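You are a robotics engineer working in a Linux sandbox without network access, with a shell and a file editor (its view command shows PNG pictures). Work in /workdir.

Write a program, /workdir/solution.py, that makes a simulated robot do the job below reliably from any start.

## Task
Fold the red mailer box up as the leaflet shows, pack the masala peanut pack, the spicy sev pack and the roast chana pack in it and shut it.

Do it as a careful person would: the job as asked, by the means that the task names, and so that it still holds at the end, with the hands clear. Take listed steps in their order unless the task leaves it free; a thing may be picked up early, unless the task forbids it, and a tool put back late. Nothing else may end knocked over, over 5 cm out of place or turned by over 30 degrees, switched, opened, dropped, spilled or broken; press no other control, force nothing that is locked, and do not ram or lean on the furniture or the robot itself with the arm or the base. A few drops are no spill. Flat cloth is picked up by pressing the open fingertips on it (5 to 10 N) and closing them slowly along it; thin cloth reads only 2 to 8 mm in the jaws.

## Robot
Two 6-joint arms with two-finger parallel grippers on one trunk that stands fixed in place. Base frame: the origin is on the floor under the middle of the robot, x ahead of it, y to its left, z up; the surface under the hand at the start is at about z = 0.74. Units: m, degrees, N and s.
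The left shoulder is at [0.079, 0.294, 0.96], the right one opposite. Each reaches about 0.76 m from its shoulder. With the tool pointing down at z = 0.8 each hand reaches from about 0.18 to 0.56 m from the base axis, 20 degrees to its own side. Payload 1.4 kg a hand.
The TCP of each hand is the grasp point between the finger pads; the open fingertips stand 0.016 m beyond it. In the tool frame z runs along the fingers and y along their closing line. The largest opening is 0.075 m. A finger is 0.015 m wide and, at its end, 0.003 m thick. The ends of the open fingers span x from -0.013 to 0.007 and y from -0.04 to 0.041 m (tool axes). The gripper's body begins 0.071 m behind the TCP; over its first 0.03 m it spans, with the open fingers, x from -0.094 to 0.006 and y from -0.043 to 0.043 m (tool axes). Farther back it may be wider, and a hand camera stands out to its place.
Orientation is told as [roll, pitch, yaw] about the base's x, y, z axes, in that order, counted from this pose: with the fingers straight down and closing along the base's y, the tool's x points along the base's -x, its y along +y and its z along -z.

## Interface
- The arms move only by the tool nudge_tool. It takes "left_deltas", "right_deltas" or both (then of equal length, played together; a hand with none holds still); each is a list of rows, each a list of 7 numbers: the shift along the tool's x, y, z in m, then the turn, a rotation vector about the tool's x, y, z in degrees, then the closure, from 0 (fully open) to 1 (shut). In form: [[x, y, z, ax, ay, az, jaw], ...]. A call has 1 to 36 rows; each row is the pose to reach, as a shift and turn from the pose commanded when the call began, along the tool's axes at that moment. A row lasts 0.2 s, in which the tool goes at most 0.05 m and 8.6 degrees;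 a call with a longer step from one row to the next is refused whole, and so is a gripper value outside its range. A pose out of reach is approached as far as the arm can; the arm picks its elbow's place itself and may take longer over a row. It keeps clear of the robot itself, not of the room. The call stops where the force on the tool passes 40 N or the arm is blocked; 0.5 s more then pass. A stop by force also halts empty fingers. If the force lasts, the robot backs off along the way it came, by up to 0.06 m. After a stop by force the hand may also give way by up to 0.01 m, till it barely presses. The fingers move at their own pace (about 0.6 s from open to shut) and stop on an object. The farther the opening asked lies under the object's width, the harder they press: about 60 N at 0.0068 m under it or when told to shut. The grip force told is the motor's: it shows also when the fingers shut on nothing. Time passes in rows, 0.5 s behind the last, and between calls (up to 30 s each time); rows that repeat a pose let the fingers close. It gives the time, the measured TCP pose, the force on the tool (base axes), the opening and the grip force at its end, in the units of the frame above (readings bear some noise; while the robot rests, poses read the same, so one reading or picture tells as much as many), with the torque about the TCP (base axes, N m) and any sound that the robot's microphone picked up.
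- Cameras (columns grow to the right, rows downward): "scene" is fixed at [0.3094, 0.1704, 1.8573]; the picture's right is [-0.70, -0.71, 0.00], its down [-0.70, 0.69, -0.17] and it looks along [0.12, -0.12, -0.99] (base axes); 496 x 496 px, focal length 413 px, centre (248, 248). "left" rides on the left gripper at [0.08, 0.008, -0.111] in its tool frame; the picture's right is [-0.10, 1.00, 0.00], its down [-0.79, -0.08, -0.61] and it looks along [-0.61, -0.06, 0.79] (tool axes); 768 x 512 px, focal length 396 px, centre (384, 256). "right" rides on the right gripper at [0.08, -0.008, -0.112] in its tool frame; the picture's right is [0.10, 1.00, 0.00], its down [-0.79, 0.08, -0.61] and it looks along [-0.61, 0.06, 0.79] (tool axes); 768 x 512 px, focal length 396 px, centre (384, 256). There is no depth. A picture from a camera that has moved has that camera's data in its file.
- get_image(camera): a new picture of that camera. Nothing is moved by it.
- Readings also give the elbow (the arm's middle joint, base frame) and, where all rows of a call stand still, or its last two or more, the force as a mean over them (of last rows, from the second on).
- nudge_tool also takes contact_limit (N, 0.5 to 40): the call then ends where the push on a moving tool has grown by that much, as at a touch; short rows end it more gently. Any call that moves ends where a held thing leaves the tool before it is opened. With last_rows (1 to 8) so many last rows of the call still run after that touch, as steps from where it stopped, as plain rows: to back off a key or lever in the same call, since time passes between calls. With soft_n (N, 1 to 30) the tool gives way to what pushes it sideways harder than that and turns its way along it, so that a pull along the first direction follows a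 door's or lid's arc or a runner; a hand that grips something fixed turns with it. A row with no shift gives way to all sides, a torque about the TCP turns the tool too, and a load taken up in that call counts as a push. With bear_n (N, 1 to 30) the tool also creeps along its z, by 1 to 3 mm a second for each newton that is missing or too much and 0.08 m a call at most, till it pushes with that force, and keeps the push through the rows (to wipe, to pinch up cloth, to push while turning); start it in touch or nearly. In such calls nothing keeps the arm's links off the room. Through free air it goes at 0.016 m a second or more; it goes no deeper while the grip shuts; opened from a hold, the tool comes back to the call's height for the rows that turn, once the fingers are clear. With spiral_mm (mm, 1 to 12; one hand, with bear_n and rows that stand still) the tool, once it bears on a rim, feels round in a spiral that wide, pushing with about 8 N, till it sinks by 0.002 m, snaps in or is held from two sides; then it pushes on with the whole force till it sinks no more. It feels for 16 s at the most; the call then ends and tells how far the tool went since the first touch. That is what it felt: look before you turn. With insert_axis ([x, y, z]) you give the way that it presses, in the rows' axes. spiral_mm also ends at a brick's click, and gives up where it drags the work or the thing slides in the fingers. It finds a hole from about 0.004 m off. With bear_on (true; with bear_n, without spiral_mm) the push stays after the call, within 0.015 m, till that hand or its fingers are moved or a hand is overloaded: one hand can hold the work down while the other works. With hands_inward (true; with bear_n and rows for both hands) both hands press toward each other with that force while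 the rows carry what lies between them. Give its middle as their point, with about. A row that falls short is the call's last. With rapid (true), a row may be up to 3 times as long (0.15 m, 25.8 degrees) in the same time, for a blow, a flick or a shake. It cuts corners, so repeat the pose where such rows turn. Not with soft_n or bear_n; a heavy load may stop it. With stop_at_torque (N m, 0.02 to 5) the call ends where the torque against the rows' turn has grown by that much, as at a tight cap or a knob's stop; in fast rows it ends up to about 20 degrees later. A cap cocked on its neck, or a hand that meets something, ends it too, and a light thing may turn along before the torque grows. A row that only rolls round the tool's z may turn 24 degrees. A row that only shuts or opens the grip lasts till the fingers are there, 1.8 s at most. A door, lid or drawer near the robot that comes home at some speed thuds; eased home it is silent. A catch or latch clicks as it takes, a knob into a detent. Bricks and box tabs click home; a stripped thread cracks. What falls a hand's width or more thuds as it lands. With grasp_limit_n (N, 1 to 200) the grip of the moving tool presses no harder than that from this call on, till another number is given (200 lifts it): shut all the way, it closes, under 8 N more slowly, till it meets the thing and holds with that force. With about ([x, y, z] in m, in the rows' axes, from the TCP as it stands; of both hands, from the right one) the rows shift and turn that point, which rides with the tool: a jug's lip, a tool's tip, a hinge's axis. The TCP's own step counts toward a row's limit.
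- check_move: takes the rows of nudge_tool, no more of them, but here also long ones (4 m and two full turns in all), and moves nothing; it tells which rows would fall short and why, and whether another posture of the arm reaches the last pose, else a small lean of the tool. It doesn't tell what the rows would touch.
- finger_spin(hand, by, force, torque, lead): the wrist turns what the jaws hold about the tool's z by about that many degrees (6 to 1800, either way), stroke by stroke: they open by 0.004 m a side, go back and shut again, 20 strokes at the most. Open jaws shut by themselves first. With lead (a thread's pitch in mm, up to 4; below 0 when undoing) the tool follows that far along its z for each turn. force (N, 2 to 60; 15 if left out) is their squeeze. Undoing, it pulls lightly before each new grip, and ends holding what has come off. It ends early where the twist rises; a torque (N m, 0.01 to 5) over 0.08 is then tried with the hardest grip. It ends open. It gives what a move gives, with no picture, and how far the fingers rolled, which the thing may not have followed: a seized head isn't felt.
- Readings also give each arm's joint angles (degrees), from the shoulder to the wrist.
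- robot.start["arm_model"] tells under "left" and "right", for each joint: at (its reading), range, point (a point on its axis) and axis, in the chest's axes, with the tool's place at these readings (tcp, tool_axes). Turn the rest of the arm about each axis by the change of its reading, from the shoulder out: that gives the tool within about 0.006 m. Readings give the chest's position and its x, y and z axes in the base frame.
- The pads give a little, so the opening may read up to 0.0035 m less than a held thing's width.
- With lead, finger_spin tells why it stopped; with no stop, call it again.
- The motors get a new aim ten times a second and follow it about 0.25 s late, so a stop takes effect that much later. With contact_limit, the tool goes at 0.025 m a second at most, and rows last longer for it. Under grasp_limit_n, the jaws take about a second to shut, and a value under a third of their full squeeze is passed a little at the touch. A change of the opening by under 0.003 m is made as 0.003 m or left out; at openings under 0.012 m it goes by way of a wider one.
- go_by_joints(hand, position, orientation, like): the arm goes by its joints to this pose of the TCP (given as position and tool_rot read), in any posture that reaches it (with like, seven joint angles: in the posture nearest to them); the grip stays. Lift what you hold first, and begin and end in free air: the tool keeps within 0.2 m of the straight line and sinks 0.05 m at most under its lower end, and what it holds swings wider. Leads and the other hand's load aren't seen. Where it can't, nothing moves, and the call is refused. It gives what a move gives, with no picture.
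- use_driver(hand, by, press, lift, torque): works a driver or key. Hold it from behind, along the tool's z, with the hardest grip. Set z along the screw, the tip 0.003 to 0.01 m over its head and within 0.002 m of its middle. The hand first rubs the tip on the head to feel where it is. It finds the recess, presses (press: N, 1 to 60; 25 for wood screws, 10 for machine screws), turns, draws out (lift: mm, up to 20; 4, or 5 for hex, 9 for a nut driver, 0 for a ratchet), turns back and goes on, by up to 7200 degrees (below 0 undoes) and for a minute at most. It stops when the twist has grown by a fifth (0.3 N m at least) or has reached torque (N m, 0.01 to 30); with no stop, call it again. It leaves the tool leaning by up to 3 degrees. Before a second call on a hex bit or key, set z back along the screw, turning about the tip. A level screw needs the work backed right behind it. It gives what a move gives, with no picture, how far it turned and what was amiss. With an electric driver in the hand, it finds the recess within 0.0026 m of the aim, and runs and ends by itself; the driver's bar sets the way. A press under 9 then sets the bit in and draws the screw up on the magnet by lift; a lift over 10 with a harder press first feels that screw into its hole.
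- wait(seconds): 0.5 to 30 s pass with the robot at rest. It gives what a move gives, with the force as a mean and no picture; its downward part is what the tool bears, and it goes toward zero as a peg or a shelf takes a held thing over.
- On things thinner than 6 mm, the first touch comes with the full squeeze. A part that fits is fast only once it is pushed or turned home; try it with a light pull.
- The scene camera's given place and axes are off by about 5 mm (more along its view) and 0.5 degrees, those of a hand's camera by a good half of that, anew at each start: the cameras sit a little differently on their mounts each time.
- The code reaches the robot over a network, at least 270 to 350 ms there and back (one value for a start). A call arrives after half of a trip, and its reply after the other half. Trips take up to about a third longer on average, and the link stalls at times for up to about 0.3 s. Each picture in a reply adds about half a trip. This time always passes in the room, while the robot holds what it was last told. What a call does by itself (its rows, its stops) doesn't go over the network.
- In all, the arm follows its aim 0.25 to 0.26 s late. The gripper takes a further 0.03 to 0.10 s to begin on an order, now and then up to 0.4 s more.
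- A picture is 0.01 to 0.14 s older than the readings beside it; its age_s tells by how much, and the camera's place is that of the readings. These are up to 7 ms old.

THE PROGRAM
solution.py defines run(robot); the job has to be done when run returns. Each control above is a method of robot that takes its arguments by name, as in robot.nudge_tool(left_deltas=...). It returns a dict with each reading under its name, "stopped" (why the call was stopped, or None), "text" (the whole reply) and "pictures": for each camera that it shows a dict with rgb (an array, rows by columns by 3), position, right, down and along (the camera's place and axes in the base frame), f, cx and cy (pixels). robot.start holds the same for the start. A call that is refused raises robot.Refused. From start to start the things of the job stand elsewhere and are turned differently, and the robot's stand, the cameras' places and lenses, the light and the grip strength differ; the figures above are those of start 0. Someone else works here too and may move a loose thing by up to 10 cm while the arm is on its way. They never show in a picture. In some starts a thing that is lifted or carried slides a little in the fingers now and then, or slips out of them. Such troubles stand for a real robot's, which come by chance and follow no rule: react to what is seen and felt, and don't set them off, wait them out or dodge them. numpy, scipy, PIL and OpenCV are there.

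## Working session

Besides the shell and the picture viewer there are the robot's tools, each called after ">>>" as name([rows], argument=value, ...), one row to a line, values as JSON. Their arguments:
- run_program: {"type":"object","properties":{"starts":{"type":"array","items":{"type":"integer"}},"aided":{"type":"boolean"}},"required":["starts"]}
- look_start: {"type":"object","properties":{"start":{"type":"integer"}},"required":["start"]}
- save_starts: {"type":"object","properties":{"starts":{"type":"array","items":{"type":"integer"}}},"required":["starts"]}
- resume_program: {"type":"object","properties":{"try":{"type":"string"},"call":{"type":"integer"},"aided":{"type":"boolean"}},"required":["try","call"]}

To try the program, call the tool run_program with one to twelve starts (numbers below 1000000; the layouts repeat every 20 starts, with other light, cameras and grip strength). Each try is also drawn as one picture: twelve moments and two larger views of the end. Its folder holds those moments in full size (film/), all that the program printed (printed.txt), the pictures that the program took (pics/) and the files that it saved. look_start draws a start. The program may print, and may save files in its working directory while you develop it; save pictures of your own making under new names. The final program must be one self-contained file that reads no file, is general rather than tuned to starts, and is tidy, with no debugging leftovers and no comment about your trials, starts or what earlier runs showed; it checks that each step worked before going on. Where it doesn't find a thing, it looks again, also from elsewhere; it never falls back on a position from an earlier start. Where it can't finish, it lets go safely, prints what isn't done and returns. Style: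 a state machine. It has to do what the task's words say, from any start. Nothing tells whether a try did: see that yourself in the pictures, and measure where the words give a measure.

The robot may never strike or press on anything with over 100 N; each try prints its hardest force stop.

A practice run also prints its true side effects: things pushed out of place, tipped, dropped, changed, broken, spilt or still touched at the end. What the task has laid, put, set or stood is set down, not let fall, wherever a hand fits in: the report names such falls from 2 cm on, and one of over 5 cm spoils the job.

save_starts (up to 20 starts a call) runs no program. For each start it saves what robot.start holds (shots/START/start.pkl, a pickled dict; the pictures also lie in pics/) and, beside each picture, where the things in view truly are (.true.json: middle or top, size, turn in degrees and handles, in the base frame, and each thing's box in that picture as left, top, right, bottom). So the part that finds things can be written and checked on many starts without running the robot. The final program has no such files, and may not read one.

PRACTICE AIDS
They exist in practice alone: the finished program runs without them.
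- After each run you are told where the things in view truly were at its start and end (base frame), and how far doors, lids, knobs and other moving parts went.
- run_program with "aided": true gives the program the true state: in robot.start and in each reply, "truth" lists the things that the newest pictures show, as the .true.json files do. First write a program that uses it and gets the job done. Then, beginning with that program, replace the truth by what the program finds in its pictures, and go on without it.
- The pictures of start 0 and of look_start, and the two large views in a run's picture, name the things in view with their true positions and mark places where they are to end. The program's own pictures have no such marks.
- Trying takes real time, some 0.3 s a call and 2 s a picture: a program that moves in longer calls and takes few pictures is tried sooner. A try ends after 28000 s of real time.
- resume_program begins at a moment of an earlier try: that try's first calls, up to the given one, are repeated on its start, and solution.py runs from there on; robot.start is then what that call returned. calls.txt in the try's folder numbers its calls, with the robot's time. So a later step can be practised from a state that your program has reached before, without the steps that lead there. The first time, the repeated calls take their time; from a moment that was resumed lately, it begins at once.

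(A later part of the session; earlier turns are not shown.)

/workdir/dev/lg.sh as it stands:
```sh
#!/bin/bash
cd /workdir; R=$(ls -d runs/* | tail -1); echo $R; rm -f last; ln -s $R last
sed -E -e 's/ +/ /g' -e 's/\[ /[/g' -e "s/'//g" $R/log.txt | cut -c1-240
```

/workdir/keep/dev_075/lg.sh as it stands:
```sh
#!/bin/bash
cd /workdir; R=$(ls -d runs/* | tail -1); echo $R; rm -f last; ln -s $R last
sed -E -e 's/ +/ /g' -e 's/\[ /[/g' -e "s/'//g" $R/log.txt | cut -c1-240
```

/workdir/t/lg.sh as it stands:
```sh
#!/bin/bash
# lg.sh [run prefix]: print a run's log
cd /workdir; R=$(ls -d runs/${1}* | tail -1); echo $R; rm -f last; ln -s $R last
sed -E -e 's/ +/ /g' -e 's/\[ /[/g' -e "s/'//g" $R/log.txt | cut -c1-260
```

>>> run_program(starts=[11,12,13,14,15,16], aided=true)

```text
start 11: the program ran to its end; ended at 675 s after 335 calls; force stops 0; side effects: none; picture: runs/090_start11/film.png
truly, at the start (base frame, m): red mailer box middle [0.419, 0.224, 0.741], turned -64.0 degrees; masala peanut pack middle [0.362, -0.146, 0.757], turned -105.0 degrees; red mailer box inside top [0.423, 0.226, 0.743], turned -64.0 degrees; spicy sev pack middle [0.436, -0.162, 0.757], turned -102.0 degrees; roast chana pack middle [0.51, -0.178, 0.757], turned -99.0 degrees; red mailer box front wall middle [0.34, 0.185, 0.741], turned to 0.0 degrees (shut 90.0, open 0.0); red mailer box left front ear middle [0.29, 0.288, 0.741], turned to -0.0 degrees (shut 90.0, open 0.0); red mailer box left outer wall middle [0.364, 0.337, 0.741], turned to -0.0 degrees (shut 90.0, open 0.0); red mailer box right front ear middle [0.391, 0.082, 0.741], turned to -0.0 degrees (shut 90.0, open 0.0); red mailer box left wall top middle [0.348, 0.369, 0.741], turned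 to 0.0 degrees (shut 90.0, open 0.0); red mailer box back wall middle [0.499, 0.263, 0.741], turned to -0.0 degrees (shut 90.0, open 0.0); red mailer box right outer wall middle [0.475, 0.111, 0.741], turned to -0.0 degrees (shut 90.0, open 0.0); red mailer box left inner wall middle [0.332, 0.401, 0.741], turned to 0.0 degrees (shut 90.0, open 0.0); red mailer box left back ear middle [0.447, 0.366, 0.741], turned to 0.0 degrees (shut 90.0, open 0.0); red mailer box right wall top middle [0.491, 0.079, 0.741], turned to 0.0 degrees (shut 90.0, open 0.0); red mailer box right back ear middle [0.549, 0.159, 0.741], turned to 0.0 degrees (shut 90.0, open 0.0)
truly, at the end (base frame, m): red mailer box middle [0.388, 0.194, 0.741], turned -95.0 degrees; masala peanut pack middle [0.362, -0.146, 0.757], turned -105.0 degrees; red mailer box inside top [0.392, 0.194, 0.743], turned -95.0 degrees; spicy sev pack middle [0.436, -0.162, 0.757], turned -102.0 degrees; roast chana pack middle [0.51, -0.178, 0.757], turned -99.0 degrees; red mailer box left lid wing middle [0.482, 0.293, 0.855], turned to -1.4 degrees (shut 90.0, open 0.0); red mailer box left wall top middle [0.396, 0.284, 0.807], turned to 84.4 degrees (shut 90.0, open 0.0); red mailer box left outer wall middle [0.396, 0.287, 0.774], turned to 89.6 degrees (shut 90.0, open 0.0); red mailer box left inner wall middle [0.395, 0.28, 0.775], turned to 94.9 degrees (shut 90.0, open 0.0); pack tray middle [0.436, -0.162, 0.747], turned -102.0 degrees; red mailer box left back ear middle [0.428, 0.281, 0.773], turned to 89.5 degrees (shut 90.0, open 0.0); red mailer box tuck flap middle [0.487, 0.186, 0.93], turned to 50.9 degrees (shut 90.0, open 0.0); red mailer box lid middle [0.473, 0.187, 0.855], turned to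 -26.7 degrees (shut 90.0, open 0.0); red mailer box right inner wall middle [0.373, 0.004, 0.767], turned to -0.5 degrees (shut 90.0, open 0.0); red mailer box front wall middle [0.331, 0.199, 0.774], turned to 88.3 degrees (shut 90.0, open 0.0); red mailer box back wall middle [0.446, 0.189, 0.774], turned to 88.3 degrees (shut 90.0, open 0.0)
truly, parts that move: red mailer box front wall turns from 90 (shut) to 0 (open) degrees: 0 at the start, 0 to 160.5 on the way, 88.3 at the end; red mailer box left front ear turns from 90 (shut) to 0 (open) degrees: -0 at the start, -75.3 to 159.8 on the way, 89.5 at the end; red mailer box left outer wall turns from 90 (shut) to 0 (open) degrees: -0 at the start, -0 to 90.4 on the way, 89.6 at the end; red mailer box right front ear turns from 90 (shut) to 0 (open) degrees: -0 at the start, -75.3 to 166.3 on the way, 85.6 at the end; red mailer box left wall top turns from 90 (shut) to 0 (open) degrees: 0 at the start, -0.1 to 98.3 on the way, 84.4 at the end; red mailer box back wall turns from 90 (shut) to 0 (open) degrees: -0 at the start, -0 to 161.5 on the way, 88.3 at the end; red mailer box right outer wall turns from 90 (shut) to 0 (open) degrees: -0 at the start, -0 to 12.3 on the way, 2.8 at the end; red mailer box left inner wall turns from 90 (shut) to 0 (open) degrees: 0 at the start, 0 to 109.7 on the way, 94.9 at the end
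Trouble while trying to close the right side: the right side does not close
Trouble while trying to close the right side: the box is not to be made out
Trouble while trying to close the right side: the box is not to be made out
Trouble while trying to close the right side: the box is not to be made out
Not done: close the right side, lock the right side, fold the right wing, fold the left wing, pack the masala peanut pack, pack the spicy sev pack, pack the roast chana pack, shut the lid

start 12: the program ran to its end; ended at 921 s after 467 calls; force stops 0; side effects: none; picture: runs/090_start12/film.png
truly, at the start (base frame, m): red mailer box middle [0.399, 0.177, 0.741], turned -77.0 degrees; masala peanut pack middle [0.327, -0.138, 0.757], turned -100.0 degrees; red mailer box inside top [0.403, 0.178, 0.743], turned -77.0 degrees; spicy sev pack middle [0.403, -0.147, 0.757], turned -97.0 degrees; roast chana pack middle [0.478, -0.157, 0.757], turned -94.0 degrees; red mailer box front wall middle [0.313, 0.156, 0.741], turned to 0.0 degrees (shut 90.0, open 0.0); red mailer box left front ear middle [0.287, 0.269, 0.741], turned to -0.0 degrees (shut 90.0, open 0.0); red mailer box left outer wall middle [0.37, 0.3, 0.741], turned to -0.0 degrees (shut 90.0, open 0.0); red mailer box right front ear middle [0.34, 0.045, 0.741], turned to -0.0 degrees (shut 90.0, open 0.0); red mailer box back wall middle [0.486, 0.198, 0.741], turned to -0.0 degrees (shut 90.0, open 0.0); red mailer box right outer wall middle [0.428, 0.054, 0.741], turned to -0.0 degrees (shut 90.0, open 0.0); red mailer box left wall top middle [0.361, 0.335, 0.741], turned to 0.0 degrees (shut 90.0, open 0.0); red mailer box left back ear middle [0.458, 0.309, 0.741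], turned to 0.0 degrees (shut 90.0, open 0.0); red mailer box right wall top middle [0.436, 0.02, 0.741], turned to 0.0 degrees (shut 90.0, open 0.0); red mailer box right back ear middle [0.511, 0.085, 0.741], turned to 0.0 degrees (shut 90.0, open 0.0); red mailer box left inner wall middle [0.353, 0.369, 0.741], turned to 0.0 degrees (shut 90.0, open 0.0)
truly, at the end (base frame, m): red mailer box middle [0.399, 0.075, 0.741], turned -65.0 degrees; pack tray middle [0.403, -0.147, 0.747], turned -97.0 degrees; red mailer box right wall top middle [0.437, -0.007, 0.806], turned to 93.0 degrees (shut 90.0, open 0.0); red mailer box right outer wall middle [0.439, -0.01, 0.774], turned to 89.6 degrees (shut 90.0, open 0.0); red mailer box right lid wing middle [0.435, 0.001, 0.78], turned to 89.1 degrees (shut 90.0, open 0.0); red mailer box right inner wall middle [0.436, -0.003, 0.774], turned to 86.4 degrees (shut 90.0, open 0.0); red mailer box front wall middle [0.347, 0.05, 0.774], turned to 89.2 degrees (shut 90.0, open 0.0); red mailer box tuck flap middle [0.35, 0.052, 0.773], turned to 88.4 degrees (shut 90.0, open 0.0); red mailer box left wall top middle [0.36, 0.156, 0.807], turned to 87.2 degrees (shut 90.0, open 0.0); red mailer box lid middle [0.399, 0.075, 0.804], turned to 91.2 degrees (shut 90.0, open 0.0); red mailer box left outer wall middle [0.359, 0.159, 0.774], turned to 89.6 degrees (shut 90.0, open 0.0); red mailer box left lid wing middle [0.365, 0.15, 0.78], turned to 89.1 degrees (shut 90.0, open 0.0); red mailer box left inner wall middle [0.362, 0.153, 0.775], turned to 92.2 degrees (shut 90.0, open 0.0); red mailer box back wall middle [0.449, 0.099, 0.774], turned to 91.1 degrees (shut 90.0, open 0.0)
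truly, parts that move: red mailer box front wall turns from 90 (shut) to 0 (open) degrees: 0 at the start, 0 to 154 on the way, 89.2 at the end; red mailer box left front ear turns from 90 (shut) to 0 (open) degrees: -0 at the start, -51.8 to 167.3 on the way, 89.5 at the end; red mailer box left outer wall turns from 90 (shut) to 0 (open) degrees: -0 at the start, -0 to 90.4 on the way, 89.6 at the end; red mailer box right front ear turns from 90 (shut) to 0 (open) degrees: -0 at the start, -51.8 to 163.8 on the way, 89.5 at the end; red mailer box back wall turns from 90 (shut) to 0 (open) degrees: -0 at the start, -0 to 160.9 on the way, 91.1 at the end; red mailer box right outer wall turns from 90 (shut) to 0 (open) degrees: -0 at the start, -0 to 90.4 on the way, 89.6 at the end; red mailer box left wall top turns from 90 (shut) to 0 (open) degrees: 0 at the start, -0.1 to 98.2 on the way, 87.2 at the end; red mailer box left back ear turns from 90 (shut) to 0 (open) degrees: 0 at the start, -76.8 to 162 on the way, 89.5 at the end
The box is folded, packed and shut.

start 13: the program ran to its end; ended at 348 s after 187 calls; force stops 0; side effects: none; picture: runs/090_start13/film.png
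truly, at the start (base frame, m): red mailer box middle [0.375, 0.12, 0.741], turned -86.0 degrees; masala peanut pack middle [0.376, -0.196, 0.757], turned -81.0 degrees; red mailer box inside top [0.379, 0.12, 0.743], turned -86.0 degrees; spicy sev pack middle [0.45, -0.18, 0.757], turned -78.0 degrees; roast chana pack middle [0.525, -0.164, 0.757], turned -75.0 degrees; pack tray middle [0.45, -0.18, 0.747], turned -78.0 degrees; red mailer box right inner wall middle [0.39, -0.077, 0.741], turned to 0.0 degrees (shut 90.0, open 0.0); red mailer box right wall top middle [0.387, -0.042, 0.741], turned to 0.0 degrees (shut 90.0, open 0.0); red mailer box front wall middle [0.286, 0.113, 0.741], turned to 0.0 degrees (shut 90.0, open 0.0); red mailer box right front ear middle [0.296, -0.002, 0.741], turned to -0.0 degrees (shut 90.0, open 0.0); red mailer box right outer wall middle [0.384, -0.006, 0.741], turned to -0.0 degrees (shut 90.0, open 0.0); red mailer box left front ear middle [0.278, 0.228, 0.741], turned to -0.0 degrees (shut 90.0, open 0.0); red mailer box right back ear middle [0.471, 0.012, 0.741], turned to 0.0 degrees (shut 90.0, open 0.0); red mailer box left outer wall middle [0.365, 0.245, 0.741], turned to -0.0 degrees (shut 90.0, open 0.0); red mailer box left wall top middle [0.362, 0.281, 0.741], turned to 0.0 degrees (shut 90.0, open 0.0); red mailer box back wall middle [0.463, 0.127, 0.741], turned to -0.0 degrees (shut 90.0, open 0.0)
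truly, at the end (base frame, m): red mailer box middle [0.399, 0.154, 0.749], turned -3.0 degrees; masala peanut pack middle [0.376, -0.196, 0.757], turned -81.0 degrees; red mailer box inside top [0.399, 0.158, 0.75], turned -3.0 degrees; spicy sev pack middle [0.45, -0.18, 0.757], turned -78.0 degrees; roast chana pack middle [0.525, -0.164, 0.757], turned -75.0 degrees; red mailer box tuck flap middle [0.412, 0.408, 0.778], turned to 1.3 degrees (shut 90.0, open 0.0); red mailer box lid middle [0.408, 0.328, 0.756], turned to 15.1 degrees (shut 90.0, open 0.0); red mailer box left lid wing middle [0.302, 0.333, 0.756], turned to 0.1 degrees (shut 90.0, open 0.0); pack tray middle [0.45, -0.18, 0.747], turned -78.0 degrees; red mailer box right lid wing middle [0.514, 0.322, 0.756], turned to 0.1 degrees (shut 90.0, open 0.0); red mailer box back wall middle [0.404, 0.242, 0.742], turned to 6.9 degrees (shut 90.0, open 0.0); red mailer box left back ear middle [0.289, 0.247, 0.742], turned to 0.1 degrees (shut 90.0, open 0.0); red mailer box right back ear middle [0.518, 0.235, 0.742], turned to 0.1 degrees (shut 90.0, open 0.0); red mailer box left front ear middle [0.285, 0.086, 0.785], turned to -34.2 degrees (shut 90.0, open 0.0); red mailer box front wall middle [0.396, 0.094, 0.787], turned to 76.6 degrees (shut 90.0, open 0.0); red mailer box left outer wall middle [0.273, 0.16, 0.749], turned to 0.1 degrees (shut 90.0, open 0.0)
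truly, parts that move: red mailer box right inner wall turns from 90 (shut) to 0 (open) degrees: 0 at the start, 0 to 0 on the way, 0 at the end; red mailer box right wall top turns from 90 (shut) to 0 (open) degrees: 0 at the start, 0 to 0 on the way, 0 at the end; red mailer box front wall turns from 90 (shut) to 0 (open) degrees: 0 at the start, 0 to 158.4 on the way, 76.6 at the end; red mailer box right front ear turns from 90 (shut) to 0 (open) degrees: -0 at the start, -65.7 to 0.1 on the way, -34.2 at the end; red mailer box right outer wall turns from 90 (shut) to 0 (open) degrees: -0 at the start, -0.1 to 0.9 on the way, 0 at the end; red mailer box left front ear turns from 90 (shut) to 0 (open) degrees: -0 at the start, -65.7 to 0.2 on the way, -34.2 at the end; red mailer box right back ear turns from 90 (shut) to 0 (open) degrees: 0 at the start, 0 to 0.1 on the way, 0.1 at the end; red mailer box left outer wall turns from 90 (shut) to 0 (open) degrees: -0 at the start, -0 to 1 on the way, 0.1 at the end
Trouble while trying to prop the lid up: the box has been moved
Trouble while trying to prop the lid up: the box has been moved
Trouble while trying to prop the lid up: the box has been moved
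Not done: prop the lid up, fold the front wall, fold the back wall, close the left side, lock the left side, close the right side, lock the right side, fold the right wing, fold the left wing, fold the tuck flap, pack the masala peanut pack, pack the spicy sev pack, pack the roast chana pack, shut the lid

start 14: the program ran to its end; ended at 336 s after 187 calls; force stops 0; side effects: none; picture: runs/090_start14/film.png
truly, at the start (base frame, m): red mailer box middle [0.382, 0.169, 0.741], turned -104.0 degrees; masala peanut pack middle [0.342, -0.178, 0.757], turned -101.0 degrees; red mailer box inside top [0.386, 0.168, 0.743], turned -104.0 degrees; spicy sev pack middle [0.417, -0.188, 0.757], turned -98.0 degrees; roast chana pack middle [0.493, -0.198, 0.757], turned -95.0 degrees; red mailer box right front ear middle [0.269, 0.079, 0.741], turned to -0.0 degrees (shut 90.0, open 0.0); red mailer box right outer wall middle [0.352, 0.047, 0.741], turned to -0.0 degrees (shut 90.0, open 0.0); pack tray middle [0.417, -0.188, 0.747], turned -98.0 degrees; red mailer box right wall top middle [0.343, 0.012, 0.741], turned to 0.0 degrees (shut 90.0, open 0.0); red mailer box front wall middle [0.296, 0.191, 0.741], turned to 0.0 degrees (shut 90.0, open 0.0); red mailer box right inner wall middle [0.335, -0.022, 0.741], turned to 0.0 degrees (shut 90.0, open 0.0); red mailer box right back ear middle [0.439, 0.037, 0.741], turned to 0.0 degrees (shut 90.0, open 0.0); red mailer box back wall middle [0.469, 0.148, 0.741], turned to -0.0 degrees (shut 90.0, open 0.0); red mailer box left front ear middle [0.325, 0.302, 0.741], turned to -0.0 degrees (shut 90.0, open 0.0); red mailer box left outer wall middle [0.413, 0.292, 0.741],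 turned to -0.0 degrees (shut 90.0, open 0.0); red mailer box right lid wing middle [0.528, 0.024, 0.741], turned to 0.0 degrees (shut 90.0, open 0.0)
truly, at the end (base frame, m): red mailer box middle [0.417, 0.149, 0.749], turned -4.0 degrees; masala peanut pack middle [0.342, -0.178, 0.757], turned -101.0 degrees; red mailer box inside top [0.417, 0.153, 0.75], turned -4.0 degrees; spicy sev pack middle [0.417, -0.188, 0.757], turned -98.0 degrees; roast chana pack middle [0.493, -0.198, 0.757], turned -95.0 degrees; red mailer box tuck flap middle [0.434, 0.403, 0.776], turned to 1.3 degrees (shut 90.0, open 0.0); pack tray middle [0.417, -0.188, 0.747], turned -98.0 degrees; red mailer box lid middle [0.429, 0.323, 0.755], turned to 14.3 degrees (shut 90.0, open 0.0); red mailer box left lid wing middle [0.323, 0.33, 0.755], turned to 0.1 degrees (shut 90.0, open 0.0); red mailer box right lid wing middle [0.535, 0.316, 0.755], turned to 0.1 degrees (shut 90.0, open 0.0); red mailer box back wall middle [0.423, 0.237, 0.742], turned to 7.5 degrees (shut 90.0, open 0.0); red mailer box left back ear middle [0.308, 0.243, 0.742], turned to 0.1 degrees (shut 90.0, open 0.0); red mailer box right back ear middle [0.538, 0.228, 0.742], turned to 0.1 degrees (shut 90.0, open 0.0); red mailer box left front ear middle [0.3, 0.084, 0.786], turned to -27.3 degrees (shut 90.0, open 0.0); red mailer box front wall middle [0.413, 0.088, 0.788], turned to 73.9 degrees (shut 90.0, open 0.0); red mailer box left outer wall middle [0.291, 0.157, 0.749], turned to 0.2 degrees (shut 90.0, open 0.0)
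truly, parts that move: red mailer box right front ear turns from 90 (shut) to 0 (open) degrees: -0 at the start, -44.5 to 0.1 on the way, -27.2 at the end; red mailer box right outer wall turns from 90 (shut) to 0 (open) degrees: -0 at the start, -0.1 to 0.7 on the way, 0.1 at the end; red mailer box right wall top turns from 90 (shut) to 0 (open) degrees: 0 at the start, 0 to 0.2 on the way, 0.1 at the end; red mailer box front wall turns from 90 (shut) to 0 (open) degrees: 0 at the start, 0 to 151.8 on the way, 73.9 at the end; red mailer box right inner wall turns from 90 (shut) to 0 (open) degrees: 0 at the start, 0 to 0 on the way, 0 at the end; red mailer box right back ear turns from 90 (shut) to 0 (open) degrees: 0 at the start, 0 to 0.1 on the way, 0.1 at the end; red mailer box back wall turns from 90 (shut) to 0 (open) degrees: -0 at the start, -0 to 29.4 on the way, 7.5 at the end; red mailer box left front ear turns from 90 (shut) to 0 (open) degrees: -0 at the start, -44.5 to 0.1 on the way, -27.3 at the end
Trouble while trying to prop the lid up: the box has been moved
Trouble while trying to prop the lid up: the box has been moved
Trouble while trying to prop the lid up: the box has been moved
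Not done: prop the lid up, fold the front wall, fold the back wall, close the left side, lock the left side, close the right side, lock the right side, fold the right wing, fold the left wing, fold the tuck flap, pack the masala peanut pack, pack the spicy sev pack, pack the roast chana pack, shut the lid

start 15: the program ran to its end; ended at 1013 s after 517 calls; force stops 0; side effects: none; picture: runs/090_start15/film.png
truly, at the start (base frame, m): red mailer box middle [0.425, 0.201, 0.741], turned -118.0 degrees; masala peanut pack middle [0.336, -0.166, 0.757], turned -87.0 degrees; red mailer box inside top [0.429, 0.199, 0.743], turned -118.0 degrees; spicy sev pack middle [0.411, -0.158, 0.757], turned -84.0 degrees; roast chana pack middle [0.487, -0.15, 0.757], turned -81.0 degrees; red mailer box right front ear middle [0.294, 0.139, 0.741], turned to -0.0 degrees (shut 90.0, open 0.0); red mailer box right outer wall middle [0.367, 0.089, 0.741], turned to -0.0 degrees (shut 90.0, open 0.0); red mailer box right wall top middle [0.35, 0.057, 0.741], turned to 0.0 degrees (shut 90.0, open 0.0); red mailer box front wall middle [0.346, 0.242, 0.741], turned to 0.0 degrees (shut 90.0, open 0.0); red mailer box right inner wall middle [0.334, 0.026, 0.741], turned to 0.0 degrees (shut 90.0, open 0.0); red mailer box right back ear middle [0.449, 0.058, 0.741], turned to 0.0 degrees (shut 90.0, open 0.0); red mailer box back wall middle [0.504, 0.159, 0.741], turned to -0.0 degrees (shut 90.0, open 0.0); red mailer box left front ear middle [0.401, 0.343, 0.741], turned to -0.0 degrees (shut 90.0, open 0.0); red mailer box left outer wall middle [0.483, 0.312, 0.741], turned to -0.0 degrees (shut 90.0, open 0.0); red mailer box right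 lid wing middle [0.532, 0.025, 0.741], turned to 0.0 degrees (shut 90.0, open 0.0); red mailer box lid middle [0.581, 0.119, 0.741], turned to -0.0 degrees (shut 90.0, open 0.0)
truly, at the end (base frame, m): red mailer box middle [0.414, 0.066, 0.741], turned -65.0 degrees; pack tray middle [0.411, -0.155, 0.747], turned -83.0 degrees; red mailer box right wall top middle [0.451, -0.016, 0.807], turned to 85.2 degrees (shut 90.0, open 0.0); red mailer box right outer wall middle [0.452, -0.019, 0.774], turned to 89.6 degrees (shut 90.0, open 0.0); red mailer box right lid wing middle [0.449, -0.009, 0.78], turned to 89.0 degrees (shut 90.0, open 0.0); red mailer box right inner wall middle [0.449, -0.013, 0.775], turned to 94.2 degrees (shut 90.0, open 0.0); red mailer box front wall middle [0.362, 0.042, 0.774], turned to 89.2 degrees (shut 90.0, open 0.0); red mailer box tuck flap middle [0.364, 0.043, 0.773], turned to 88.4 degrees (shut 90.0, open 0.0); red mailer box left wall top middle [0.376, 0.148, 0.807], turned to 86.4 degrees (shut 90.0, open 0.0); red mailer box lid middle [0.414, 0.066, 0.804], turned to 91.2 degrees (shut 90.0, open 0.0); red mailer box left outer wall middle [0.375, 0.151, 0.774], turned to 89.6 degrees (shut 90.0, open 0.0); red mailer box left lid wing middle [0.38, 0.141, 0.78], turned to 89.1 degrees (shut 90.0, open 0.0); red mailer box left inner wall middle [0.378, 0.144, 0.775], turned to 93.0 degrees (shut 90.0, open 0.0); red mailer box back wall middle [0.464, 0.089, 0.774], turned to 91.1 degrees (shut 90.0, open 0.0)
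truly, parts that move: red mailer box right front ear turns from 90 (shut) to 0 (open) degrees: -0 at the start, -65.4 to 163.9 on the way, 89.5 at the end; red mailer box right outer wall turns from 90 (shut) to 0 (open) degrees: -0 at the start, -0 to 90.4 on the way, 89.6 at the end; red mailer box right wall top turns from 90 (shut) to 0 (open) degrees: 0 at the start, 0 to 98.6 on the way, 85.2 at the end; red mailer box front wall turns from 90 (shut) to 0 (open) degrees: 0 at the start, -0.2 to 157.8 on the way, 89.2 at the end; red mailer box right inner wall turns from 90 (shut) to 0 (open) degrees: 0 at the start, 0 to 110.2 on the way, 94.2 at the end; red mailer box right back ear turns from 90 (shut) to 0 (open) degrees: 0 at the start, -78.6 to 172 on the way, 89.5 at the end; red mailer box back wall turns from 90 (shut) to 0 (open) degrees: -0 at the start, -0 to 161.4 on the way, 91.1 at the end; red mailer box left front ear turns from 90 (shut) to 0 (open) degrees: -0 at the start, -65.4 to 164.3 on the way, 89.5 at the end
Trouble while trying to pack the roast chana pack: a move was refused: row 1 steps farther than a row can; nothing moved
The box is folded, packed and shut.

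start 16: the program ran to its end; ended at 346 s after 188 calls; force stops 0; side effects: none; picture: runs/090_start16/film.png
truly, at the start (base frame, m): red mailer box middle [0.371, 0.198, 0.741], turned -117.0 degrees; masala peanut pack middle [0.368, -0.134, 0.757], turned -118.0 degrees; red mailer box inside top [0.375, 0.197, 0.743], turned -117.0 degrees; spicy sev pack middle [0.437, -0.166, 0.757], turned -115.0 degrees; roast chana pack middle [0.506, -0.198, 0.757], turned -112.0 degrees; pack tray middle [0.437, -0.166, 0.747], turned -115.0 degrees; red mailer box right outer wall middle [0.313, 0.087, 0.741], turned to -0.0 degrees (shut 90.0, open 0.0); red mailer box right front ear middle [0.241, 0.137, 0.741], turned to -0.0 degrees (shut 90.0, open 0.0); red mailer box right wall top middle [0.297, 0.055, 0.741], turned to 0.0 degrees (shut 90.0, open 0.0); red mailer box front wall middle [0.293, 0.239, 0.741], turned to 0.0 degrees (shut 90.0, open 0.0); red mailer box right back ear middle [0.396, 0.056, 0.741], turned to 0.0 degrees (shut 90.0, open 0.0); red mailer box right inner wall middle [0.281, 0.023, 0.741], turned to 0.0 degrees (shut 90.0, open 0.0); red mailer box back wall middle [0.451, 0.157, 0.741], turned to -0.0 degrees (shut 90.0, open 0.0); red mailer box right lid wing middle [0.48, 0.023, 0.741], turned to 0.0 degrees (shut 90.0, open 0.0); red mailer box left outer wall middle [0.429, 0.31, 0.741], turned to -0.0 degrees (shut 90.0, open 0.0); red mailer box left front ear middle [0.346, 0.341, 0.741], turned to -0.0 degrees (shut 90.0, open 0.0)
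truly, at the end (base frame, m): red mailer box middle [0.425, 0.147, 0.749], turned -4.0 degrees; masala peanut pack middle [0.368, -0.134, 0.757], turned -118.0 degrees; red mailer box inside top [0.425, 0.151, 0.75], turned -4.0 degrees; spicy sev pack middle [0.437, -0.166, 0.757], turned -115.0 degrees; roast chana pack middle [0.506, -0.198, 0.757], turned -112.0 degrees; red mailer box tuck flap middle [0.442, 0.402, 0.778], turned to 1.3 degrees (shut 90.0, open 0.0); red mailer box lid middle [0.437, 0.321, 0.756], turned to 15.1 degrees (shut 90.0, open 0.0); red mailer box left lid wing middle [0.331, 0.328, 0.756], turned to 0.1 degrees (shut 90.0, open 0.0); pack tray middle [0.437, -0.166, 0.747], turned -115.0 degrees; red mailer box right lid wing middle [0.542, 0.314, 0.756], turned to 0.1 degrees (shut 90.0, open 0.0); red mailer box back wall middle [0.431, 0.236, 0.742], turned to 6.9 degrees (shut 90.0, open 0.0); red mailer box left back ear middle [0.316, 0.242, 0.742], turned to 0.2 degrees (shut 90.0, open 0.0); red mailer box right back ear middle [0.546, 0.227, 0.742], turned to 0.1 degrees (shut 90.0, open 0.0); red mailer box left front ear middle [0.311, 0.081, 0.786], turned to -37.8 degrees (shut 90.0, open 0.0); red mailer box front wall middle [0.421, 0.089, 0.788], turned to 79.2 degrees (shut 90.0, open 0.0); red mailer box left outer wall middle [0.299, 0.156, 0.749], turned to 0.0 degrees (shut 90.0, open 0.0)
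truly, parts that move: red mailer box right outer wall turns from 90 (shut) to 0 (open) degrees: -0 at the start, -0 to 1 on the way, 0 at the end; red mailer box right front ear turns from 90 (shut) to 0 (open) degrees: -0 at the start, -76.6 to 0.1 on the way, -37.7 at the end; red mailer box right wall top turns from 90 (shut) to 0 (open) degrees: 0 at the start, 0 to 0.3 on the way, 0.2 at the end; red mailer box front wall turns from 90 (shut) to 0 (open) degrees: 0 at the start, 0 to 160.9 on the way, 79.2 at the end; red mailer box right back ear turns from 90 (shut) to 0 (open) degrees: 0 at the start, 0 to 0.1 on the way, 0.1 at the end; red mailer box right inner wall turns from 90 (shut) to 0 (open) degrees: 0 at the start, 0 to 0 on the way, 0 at the end; red mailer box back wall turns from 90 (shut) to 0 (open) degrees: -0 at the start, -0 to 27.8 on the way, 6.9 at the end; red mailer box right lid wing turns from 90 (shut) to 0 (open) degrees: 0 at the start, 0 to 0.1 on the way, 0.1 at the end
Trouble while trying to prop the lid up: the box has been moved
Trouble while trying to prop the lid up: the box has been moved
Trouble while trying to prop the lid up: the box has been moved
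Not done: prop the lid up, fold the back wall, close the left side, lock the left side, close the right side, lock the right side, fold the right wing, fold the left wing, fold the tuck flap, pack the masala peanut pack, pack the spicy sev pack, pack the roast chana pack, shut the lid
```

```bash
cd /workdir; cp -r src keep/src_090; python t/sum.py 90 | cut -c1-220
```

```text
##### 090_start11
  common [-6.2  1.   0.3] <0 #0> <1 #26> <2 #73> 
 L #99 inspect:97 slr 0.91 0.90 0.70 [406 117 86] d[-5.9 -1.2 -0.3] tilt9.0 front89 Lfe-38 Rfe-20(-37)~11<3 #99> 
 m #111 fold_back:394 l at[295 -18 19] e[67 -38 19] w74
 L #128 inspect:97 slr 0.88 0.87 0.80 [414 100 83] d[-6.8 1.1 0.3] front75 back58(78) lid14(-20)~4 tuck2(24) Lfe-20(-22) Lbe7(-27)~7 Rfe-18(-22) Rbe-14(-27)<3 #128> 
 L #132 confirm:100/hover:105 sr 0.78 [414 100 83] d[-6.5 0.9 0.3] back58(78) lid14(-20) tuck2(24) Lbe7(-27)~7 Rfe-20(-22) Rbe-13(-27)
 L #139 fold_back:390 sl 0.79 [414 97 84] d[-6.9 1. 0.1] front69 back58(78) lid14(-20) tuck3(24) Lfe-15(-13)~10 Lbe6(-27)~7 Rfe-15 Rbe-13(-27)
 L #154 inspect:97 slr 0.91 0.91 0.84 [418 102 85] d[-7. 1. 0.2] front74 back85 lid-22 tuck3(52) Lfe-24(-21) Lbe-41 Rfe-18(-21) Rbe-42<4 #154> 
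 L #157 confirm:100/hover:105 sl 0.83 [418 102 85] d[-7.1 0.6 0.3] tuck3(52) Rfe-18(-21)
 L #168 inspect:97/bring_box:248 slr 0.82 [406 187 12] d[-6.6 0.7 0.4] front79 tuck3(51)
 L #171 confirm:100/hover:105 sr 0.76 [406 187 12] d[-6.9 1. 0.3] tuck3(51)
 L #181 fold_ear:443/close_side:512 sl 0.84 0.80 0.64 0.69 0.79 0.65 0.69 0.79 0.67 [406 187 12] d[-7.1 0.6 0.3] front82 back87(80) Lbe85~10
 L #188 fold_ear:443/close_side:513 sl 0.69 0.71 0.68 [406 187 12] d[-7. 1. 0.3] back87(80) Lfe85(83)~10 Lbe85~10
 L #229 inspect:97 slr 0.81 0.81 0.77 [411 186 12] d[-6.4 1.5 -0.5] tuck5(51)<5 #229> 
 L #232 confirm:100/hover:105 sl 0.72 [411 185 11] d[-6. 1. -0.6] tuck5(51)
 L #243 confirm:100/hover:105 sl 0.76 [411 185 11] d[-5.2 1.3 0. ] tuck5(51)
 L #252 inspect:97 slr 0.84 [410 185 11] d[-5.9 1.3 0.3] tuck5(51)<6 #252> 
 L #255 confirm:100/hover:105 sl 0.78 [411 185 11] d[-5.5 1.1 0.2] tuck5(51)
 L #260 carry:208/carry_by_side:235 sr 0.61 0.61 0.75 [372 187 -2] d[-11.1 1.3 1.3] lid-15(-24) tuck7(51) Rfe-20(-25)
 L #268 fold_ear:443/close_side:512 sr 0.64 0.64 0.63 0.64 0.64 0.63 0.65 0.64 0.64 [379 202 2] d[-8.5 1.6 0.7] Rbe85~10
 L #275 fold_ear:443/close_side:513 sr 0.70 0.67 0.66 [380 202 1] d[-7.6 2.1 0.4] Rfe85~10 Rbe84(69)~10
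  PRINT Trouble while trying to close the right side: the right side does not close<99 #286> 
 L #296 inspect:97/back_off:146 slr 0.50 0.65 0.62 [382 196 -4] d[-6.3 2. 0.6] lid-26 tuck12(51)~12 Ri-7(-0)~19<6 #296> 
 L #299 confirm:100/hover:105 sl 0.52 0.58 0.28 [382 196 -4] d[-6.3 2. 0.6] tuck12(51)~12 Rw0(34) Ro4~4 Rt34~16 Ri-7~19
  PRINT Trouble while trying to close the right side: the box is not to be made out<99 #299> 
 L #309 inspect:97/back_off:146 slr 0.63 0.63 0.63 [382 196 -4] d[-6.2 2. 0.8] lid-26 tuck19(51)~12 Ro0~4 Rt33~12 Ri-5(-0)~14<6 #309> 
 L #312 confirm:100/hover:105 sl 0.56 0.51 0.35 [382 196 -4] d[-6.2 2. 0.8] tuck19(51)~12 Rw0(34) Ro0~4 Rt33~12 Ri-5~14
  PRINT Trouble while trying to close the right side: the box is not to be made out<99 #312> 
 L #322 inspect:97/back_off:146 slr 0.63 0.64 0.63 [382 196 -4] d[-6.2 1.8 0.8] lid-25 tuck23(51)~12 Ro-1~4 Rt34~9 Ri-5(-0)~10<6 #322> 
 L #325 confirm:100/hover:105 sl 0.60 0.60 0.32 [382 196 -4] d[-6.2 1.8 0.8] tuck23(51)~12 Rw0(34) Ro-1~4 Rt34~9 Ri-5~10
  PRINT Trouble while trying to close the right side: the box is not to be made out<99 #325> 
 L #335 inspect:97/back_off:146 slr 0.62 0.69 0.62 [382 196 -4] d[-6. 2.1 0.8] lid-25(-27) tuck43(51) Ro-0~4 Rt33~9 Ri-6(-0)~9
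  PRINT Not done: close the right side, lock the right side, fold the right wing, fold the left wing, pack the masala peanut pack, pack the spicy sev pack, pack the roast chana pack, shut the lid
 END
 t673 real866 calls335 off [0.1 0. 0.4 1.5 -0.4 -2.3] [0.8 -0.1 0.1 0.3 1.1 -1.3]
##### 090_start12
  common [15.4 -1.5 -0.1] <0 #0> <1 #26> <2 #83> 
 L #108 inspect:97 slr 0.94 0.92 0.73 [403 114 88] d[14.7 -2.4 -0.3] tilt10.0 front87 Lfe-34(-32) Rfe-34(-32)<3 #108> 
 L #137 inspect:97 slr 0.96 0.89 0.49 [407 114 89] d[15. -1.7 0. ] front74 back87 lid-37 Lfe-21 Lbe-43 Rfe-20 Rbe-44<4 #137> 
 L #164 fold_ear:443/close_side:512 sl 0.95 0.91 0.89 [402 182 13] d[15.4 -2.1 -0.3] front82 Lbe85~10
 L #171 fold_ear:443/close_side:513 sl 0.94 0.92 0.93 [402 182 13] d[15.3 -1.6 -0.2] Lfe85~10 Lbe85~10
 L #212 inspect:97 slr 0.88 0.94 0.90 [406 181 12] d[15.6 -1.5 0.1] Lt82(76) Li98(104)<5 #212> <6 #235> 
 L #251 fold_ear:443/close_side:512 sr 0.94 0.88 0.92 [378 186 -3] d[16.1 -1. -0.4] Lt82(88) Li98(92) Rbe85~10
 L #258 fold_ear:443/close_side:513 sr 0.93 0.90 0.93 [378 186 -3] d[16.5 -0.6 -0.5] Lt82(88) Li98(92) Rfe85~10 Rbe84~10
 L #289 inspect:97 slr 0.84 0.84 0.85 [376 188 -3] d[14.1 -2.9 -0.1] Lt82(87) Li98(92)<7 #289> <8 #301> 
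 L #325 carry:208/fold_right_wing:595 sr 0.96 0.96 0.95 [407 73 27] d[16.1 -2.2 -0. ] tilt1.0 lid-37 Lt82(88) Li98(92) Rw92 Rt82(88) Ri98(91)<9 #332> 
 L #356 inspect:97 slr 0.96 0.96 0.91 [412 73 26] d[15.6 -2.4 -0. ] lid-34 Lw93 Lt82(87) Li98(92) Rt82(88) Ri98(91)<10 #356> 
 L #375 inspect:97 slr 0.95 0.95 0.95 [415 73 25] d[14.8 -2. -0.5] front91 lid-29 tuck47~4 Lt82(87) Li98(92) Rt82(88) Ri98(91)<11 #375> <12 #396> <13 #417> <14 #444> 
 L #463 shut:724 slr 0.86 0.86 0.85 [415 72 25] d[15.6 -2.7 -0.3] lid90 tuck87~5 Lt82(87) Li98(92) Rt82(93) Ri98(86)
  PRINT The box is folded, packed and shut.
 END
 t919 real1240 calls467 off [0.4 -0.8 0.4 -4.5 1.5 1.9] [-1.4 0.2 -0.5 -1.9 -0.4 2. ]
##### 090_start13
  common [10.8 -1.   0.5] <0 #0> 
 L #6 survey:168 l 0.98 [377 119 3] d[1.9 -1.1 -0.7] 
 L #8 survey:168 l 0.96 [379 119 3] d[4. -1.2 -0.8] <1 #26> <2 #93> 
 L #118 inspect:97 slr 0.93 0.90 0.91 [400 116 88] d[11.2 -0.7 0.7] tilt8.0 front88 Lfe-36(-34) Rfe-24(-34)~9<1 #118> 
  PRINT Trouble while trying to prop the lid up: the box has been moved<99 #121> <1 #131> 
  PRINT Trouble while trying to prop the lid up: the box has been moved<99 #149> <1 #159> 
  PRINT Trouble while trying to prop the lid up: the box has been moved<99 #177> 
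  PRINT Not done: prop the lid up, fold the front wall, fold the back wall, close the left side, lock the left side, close the right side, lock the right side, fold the right wing, fold the left wing, 
 END
 t346 real355 calls187 off [0.2 -0.2 0.1 -2.2 -0.4 2.6] [-0.5 -0.8 0.4 -3.4 0.5 0.1]
##### 090_start14
  common [-8.6  2.   1. ] <0 #0> 
 L #6 survey:168 l 0.97 [380 171 -12] d[-2.1 1.8 1.6] 
 L #8 survey:168 l 0.96 [374 163 -13] d[-7.6 -5.7 0.6] <1 #26> <2 #93> 
 L #118 inspect:97 slr 0.92 0.92 0.91 [403 119 92] d[-8.4 2. 0.6] tilt8.0 front86 Lfe-30(-27) Rfe-30(-27)<1 #118> 
  PRINT Trouble while trying to prop the lid up: the box has been moved<99 #121> <1 #131> 
  PRINT Trouble while trying to prop the lid up: the box has been moved<99 #149> <1 #159> 
  PRINT Trouble while trying to prop the lid up: the box has been moved<99 #177> 
  PRINT Not done: prop the lid up, fold the front wall, fold the back wall, close the left side, lock the left side, close the right side, lock the right side, fold the right wing, fold the left wing, 
 END
 t334 real340 calls187 off [-0. 0.4 0. 3.8 -0.5 1.6] [-0.6 -0.1 0.2 0.7 -2.2 -4.4]
##### 090_start15
  common [3.9 1.4 0.3] <0 #0> <1 #26> <2 #93> 
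 L #118 inspect:97 slr 0.91 0.86 0.90 [400 117 89] d[3.4 0.5 0.1] tilt9.0 front88 Lfe-35(-33) Rfe-22(-33)~9<3 #118> 
 L #147 inspect:97 slr 0.95 0.96 0.72 [404 101 83] d[3.7 2.1 -0.2] front73 back72 lid-21 Lfe-19(-22) Lbe-14(-11) Rfe-18(-22) Rbe-19(-11)~5<3 #147> <4 #173> 
 L #200 fold_ear:443/close_side:512 sl 0.94 0.90 0.91 [401 191 12] d[2.5 1.4 -0.2] front82 Lbe86~8
 L #207 fold_ear:443/close_side:513 sl 0.94 0.91 0.93 [401 192 12] d[2.4 1.6 -0.1] Lfe85~10 Lbe86~8
 L #236 inspect:97 slr 0.94 0.93 0.86 [406 190 11] d[2.5 1.6 0.3] <5 #236> <6 #248> 
 L #264 fold_ear:443/close_side:512 sr 0.96 0.88 0.90 [378 188 -3] d[4. 1.9 -0.1] Rbe84~10
 L #271 fold_ear:443/close_side:513 sr 0.94 0.90 0.92 [378 188 -3] d[3.9 2.2 -0.2] Rfe85~10 Rbe84~10
 L #308 inspect:97 slr 0.85 0.89 0.88 [378 189 -3] d[2.7 0.2 0.2] Li98(93)<7 #308> <8 #320> 
 L #344 carry:208/fold_right_wing:595 sr 0.96 0.95 0.95 [413 68 27] d[5.1 1.4 0.9] lid-38 Rw88<9 #351> 
 L #375 inspect:97 slr 0.98 0.98 0.98 [416 66 26] d[4.2 1.4 0.1] lid-39 Lw93<10 #375> 
 L #394 inspect:97 slr 0.95 0.96 0.95 [417 64 26] d[5.2 1.4 0.8] front90 lid-31 tuck49<11 #394> <12 #415> <13 #436> 
 s #453 hover:104/stow:657 r at[-27 -102 116] e[3 -102 -9] w24
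  PRINT Trouble while trying to pack the roast chana pack: a move was refused: row 1 steps farther than a row can; nothing moved<99 #453> <13 #463> <14 #494> 
 L #513 shut:724 slr 0.86 0.91 0.88 [418 66 25] d[3.7 0.2 -0.2] lid90 tuck87~12
  PRINT The box is folded, packed and shut.
 END
 t1011 real1277 calls517 off [0.5 -0.1 -0. 0.1 2.1 2.4] [0.3 0.4 -0.5 -0.8 0.8 0.4]
##### 090_start16
  common [-12.8   3.5   1.3] <0 #0> 
 L #8 survey:168 l 0.87 [356 191 -26] d[-14.8 -6.8 1.2] 
 L #10 survey:168 l 0.97 [353 192 -26] d[-17.9 -5.9 1.5] 
 L #12 survey:168 l 0.98 [350 197 -25] d[-20.9 -1.2 1.5] <1 #26> <2 #93> 
 L #119 inspect:97 slr 0.91 0.83 0.83 [399 122 88] d[-12.8 3.8 1.1] tilt8.0 front90 Lfe-39 Rfe-40<1 #119> 
  PRINT Trouble while trying to prop the lid up: the box has been moved<99 #122> <1 #132> 
  PRINT Trouble while trying to prop the lid up: the box has been moved<99 #150> <1 #160> 
  PRINT Trouble while trying to prop the lid up: the box has been moved<99 #178> 
  PRINT Not done: prop the lid up, fold the back wall, close the left side, lock the left side, close the right side, lock the right side, fold the right wing, fold the left wing, fold the tuck flap, p
 END
 t344 real356 calls188 off [-0.7 1.3 -0.3 6.6 -1.1 2.5] [0.2 -0.8 0.6 0.5 -0.9 1. ]
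```

```bash
cd /workdir; t/lg.sh 090_start11 | sed -n '/^== 1 /,/^== 4 /p' | grep -v "^s " | cut -c1-170 | sed -n '12,200p'
```

```text
m #34 lift:120/shove:187 r at[-57 -200 44] e[-2 1 -4] w0
L #36 shove:189/place_blank:199 sl 0.97 [406 136 64] d[-5.8 -0.6 0.3] 
L #39 confirm:100/press:112 sl 0.96 [406 137 64] d[-5.6 -0.5 0.3] 
m #40 press:113/shove:183 l at[104 16 1] e[1 -1 2] w0
m #40 press:113/shove:183 r at[-105 -15 5] e[-1 2 6] w0
m #41 press:116/shove:183 l at[104 16 0] e[0 0 -1] w0
m #41 press:116/shove:183 r at[-105 -14 5] e[0 0 0] w0
m #42 press:116/shove:183 l at[104 16 -1] e[0 0 -1] w0
m #42 press:116/shove:183 r at[-106 -14 3] e[-1 0 -1] w0
m #43 shove:184/place_blank:199 l at[51 46 0] e[-8 -11 0] w0
m #43 shove:184/place_blank:199 r at[-104 -77 3] e[-6 6 -2] w0
m #44 lift:120/shove:187 l at[52 48 44] e[1 2 -2] w0
m #44 lift:120/shove:187 r at[-104 -75 46] e[0 2 -3] w0
L #46 shove:189/place_blank:199 sl 0.95 [405 114 86] d[-6.6 -0.6 -0.2] 
L #50 inspect:97/bring_box:248 slr 0.98 [406 115 86] d[-6.2 -0.5 -0.1] 
L #53 confirm:100/press:112 sr 0.98 [406 114 86] d[-6.3 -0.5 -0.1] 
m #54 press:113/prop_lid:329 r at[-30 19 5] e[0 -1 7] w0
m #55 press:116/prop_lid:329 r at[-32 20 2] e[-3 1 -3] w0
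m #56 press:116/prop_lid:329 r at[-36 23 -3] e[-4 3 -5] w0
m #58 feel_table:295/flick:305 l at[302 22 -1] e[-1 2 3] w75
m #59 flick:306/prop_lid:332 l at[286 22 -1] e[-3 2 0] w75
m #60 flick:315/prop_lid:332 l at[240 23 118] e[-1 1 -4] w75
m #61 flick:317/prop_lid:332 l at[328 19 85] e[-2 -1 2] w75
L #63 flick:319/prop_lid:332 sl 0.94 [407 116 86] d[-6.4 0.4 -0.1] lid10 tuck0
m #65 feel_table:295/prop_lid:334 l at[309 20 2] e[0 0 6] w75
m #66 prop_lid:336 l at[260 23 10] e[0 3 -2] w75
m #67 raise_lid:323/prop_lid:339 l at[167 21 166] e[1 1 -2] w75
m #68 prop_lid:340 l at[287 22 150] e[3 2 -6] w75
m #69 lift:120/prop_lid:342 r at[-41 24 40] e[-2 1 -3] w0
L #73 inspect:97 slr 0.95 [406 116 86] d[-5.5 0.6 0. ] back10 lid14
== 2 fold the front wall #73 t136 real144
L #76 confirm:100/hover:105 sl 0.93 [406 116 86] d[-5.7 1.1 -0.1] 
m #77 scoop_front:353/fold_front:371 l at[102 29 2] e[2 9 -2] w0
m #79 scoop_front:355/fold_front:371 r at[-100 20 13] e[1 0 3] w75
m #80 lift:120/scoop_front:356 l at[103 31 59] e[1 3 -3] w0
m #82 press:113/scoop_front:357 l at[18 10 7] e[-2 0 8] w0
m #83 press:116/scoop_front:357 l at[19 10 4] e[2 0 -3] w0
m #84 press:116/scoop_front:357 l at[23 13 -2] e[4 3 -6] w0
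m #85 drive:269/scoop_front:359 r at[-72 22 48] e[3 2 2] w75
m #86 scoop_front:360/fold_front:371 r at[-144 19 36] e[1 -1 0] w75
m #87 fold_front:372 r at[-113 21 21] e[-1 1 2] w0
m #88 drive:269/overfold:281 r at[-31 23 44] e[-2 3 -2] w0
m #89 overfold:283/fold_front:373 r at[-24 23 38] e[1 3 -5] w0
m #90 overfold:283/fold_front:373 r at[-21 24 34] e[-2 4 -3] w0
m #91 overfold:283/fold_front:373 r at[-18 25 31] e[-3 5 -3] w0
m #92 overfold:283/fold_front:373 r at[-17 25 27] e[-4 5 -2] w0
m #93 overfold:283/fold_front:373 r at[-14 26 18] e[-4 6 -7] w0
m #94 overfold:286/fold_front:373 r at[-128 20 82] e[2 0 -1] w0
m #95 lift:120/fold_front:374 l at[22 13 85] e[-1 1 -3] w0
L #99 inspect:97 slr 0.91 0.90 0.70 [406 117 86] d[-5.9 -1.2 -0.3] tilt9.0 front89 Lfe-38 Rfe-20(-37)~11
== 3 fold the back wall #99 t186 real195
L #103 confirm:100/hover:105 sr 0.88 [406 117 86] d[-6. -1.2 -0.2] tilt9.0 Rfe-26(-37)~8
m #105 press:113/fold_back:386 r at[-19 0 6] e[-1 0 7] w0
m #106 press:116/fold_back:386 r at[-20 1 3] e[-1 1 -3] w0
m #107 press:116/fold_back:386 r at[-22 2 0] e[-2 1 -3] w0
m #108 fold_back:389 r at[-35 2 -4] e[-15 1 -8] w0
L #110 fold_back:390 sl 0.96 [407 110 88] d[-6.8 1. 0.3] front67 Lfe-15~10 Rfe-16(-13)
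m #111 fold_back:394 l at[295 -18 19] e[67 -38 19] w74
m #112 raise_lid:323/fold_back:395 l at[-4 20 178] e[-2 0 3] w75
m #113 fold_back:396 l at[241 23 162] e[0 3 0] w75
m #114 fold_back:397 l at[113 12 38] e[11 -8 1] w0
m #115 drive:269/overfold:281 l at[13 21 60] e[-16 1 14] w0
m #116 overfold:283/fold_back:398 l at[1 25 51] e[-17 5 5] w0
m #117 overfold:283/fold_back:398 l at[-7 28 41] e[-17 8 4] w0
m #118 overfold:283/fold_back:398 l at[-11 29 33] e[-15 9 4] w0
m #119 overfold:283/fold_back:398 l at[-13 33 26] e[-15 13 1] w0
m #120 overfold:286/fold_back:398 l at[130 22 80] e[0 2 -3] w0
m #121 fold_back:399 r at[-35 -2 1] e[-21 -5 -3] w0
m #122 fold_back:400 r at[-27 -4 3] e[-14 -7 0] w0
m #123 lift:120/fold_back:401 r at[-29 -5 100] e[-2 -1 -3] w0
L #128 inspect:97 slr 0.88 0.87 0.80 [414 100 83] d[-6.8 1.1 0.3] front75 back58(78) lid14(-20)~4 tuck2(24) Lfe-20(-22) Lbe7(-27)~7 Rfe-18(-22) Rbe-14(-27)
== 3 fold the back wall #128 t245 real267
L #132 confirm:100/hover:105 sr 0.78 [414 100 83] d[-6.5 0.9 0.3] back58(78) lid14(-20) tuck2(24) Lbe7(-27)~7 Rfe-20(-22) Rbe-13(-27)
m #134 press:113/fold_back:386 r at[-19 0 6] e[-1 0 7] w0
m #135 press:116/fold_back:386 r at[-19 1 4] e[0 2 -2] w0
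m #136 press:116/fold_back:386 r at[-22 3 0] e[-3 2 -4] w0
m #137 fold_back:389 r at[-29 6 -4] e[-10 4 -8] w0
L #139 fold_back:390 sl 0.79 [414 97 84] d[-6.9 1. 0.1] front69 back58(78) lid14(-20) tuck3(24) Lfe-15(-13)~10 Lbe6(-27)~7 Rfe-15 Rbe-13(-27)
m #140 fold_back:397 l at[102 19 37] e[0 -1 -1] w0
m #141 drive:269/overfold:281 l at[18 30 46] e[-11 10 0] w0
m #142 overfold:283/fold_back:398 l at[7 32 35] e[-7 12 -8] w0
m #143 overfold:283/fold_back:398 l at[2 32 24] e[-3 12 -6] w0
m #144 overfold:283/fold_back:398 l at[1 34 19] e[-1 14 -6] w0
m #145 overfold:283/fold_back:398 l at[1 35 18] e[-1 15 -7] w0
m #146 overfold:286/fold_back:398 l at[130 21 80] e[-1 1 -3] w0
m #147 fold_back:399 r at[-25 3 0] e[-9 2 -3] w0
m #148 fold_back:400 r at[-17 -1 3] e[-1 -3 0] w0
m #149 lift:120/fold_back:401 r at[-18 -1 100] e[-1 0 -3] w0
L #154 inspect:97 slr 0.91 0.91 0.84 [418 102 85] d[-7. 1. 0.2] front74 back85 lid-22 tuck3(52) Lfe-24(-21) Lbe-41 Rfe-18(-21) Rbe-42
== 4 close the left side #154 t300 real329
```

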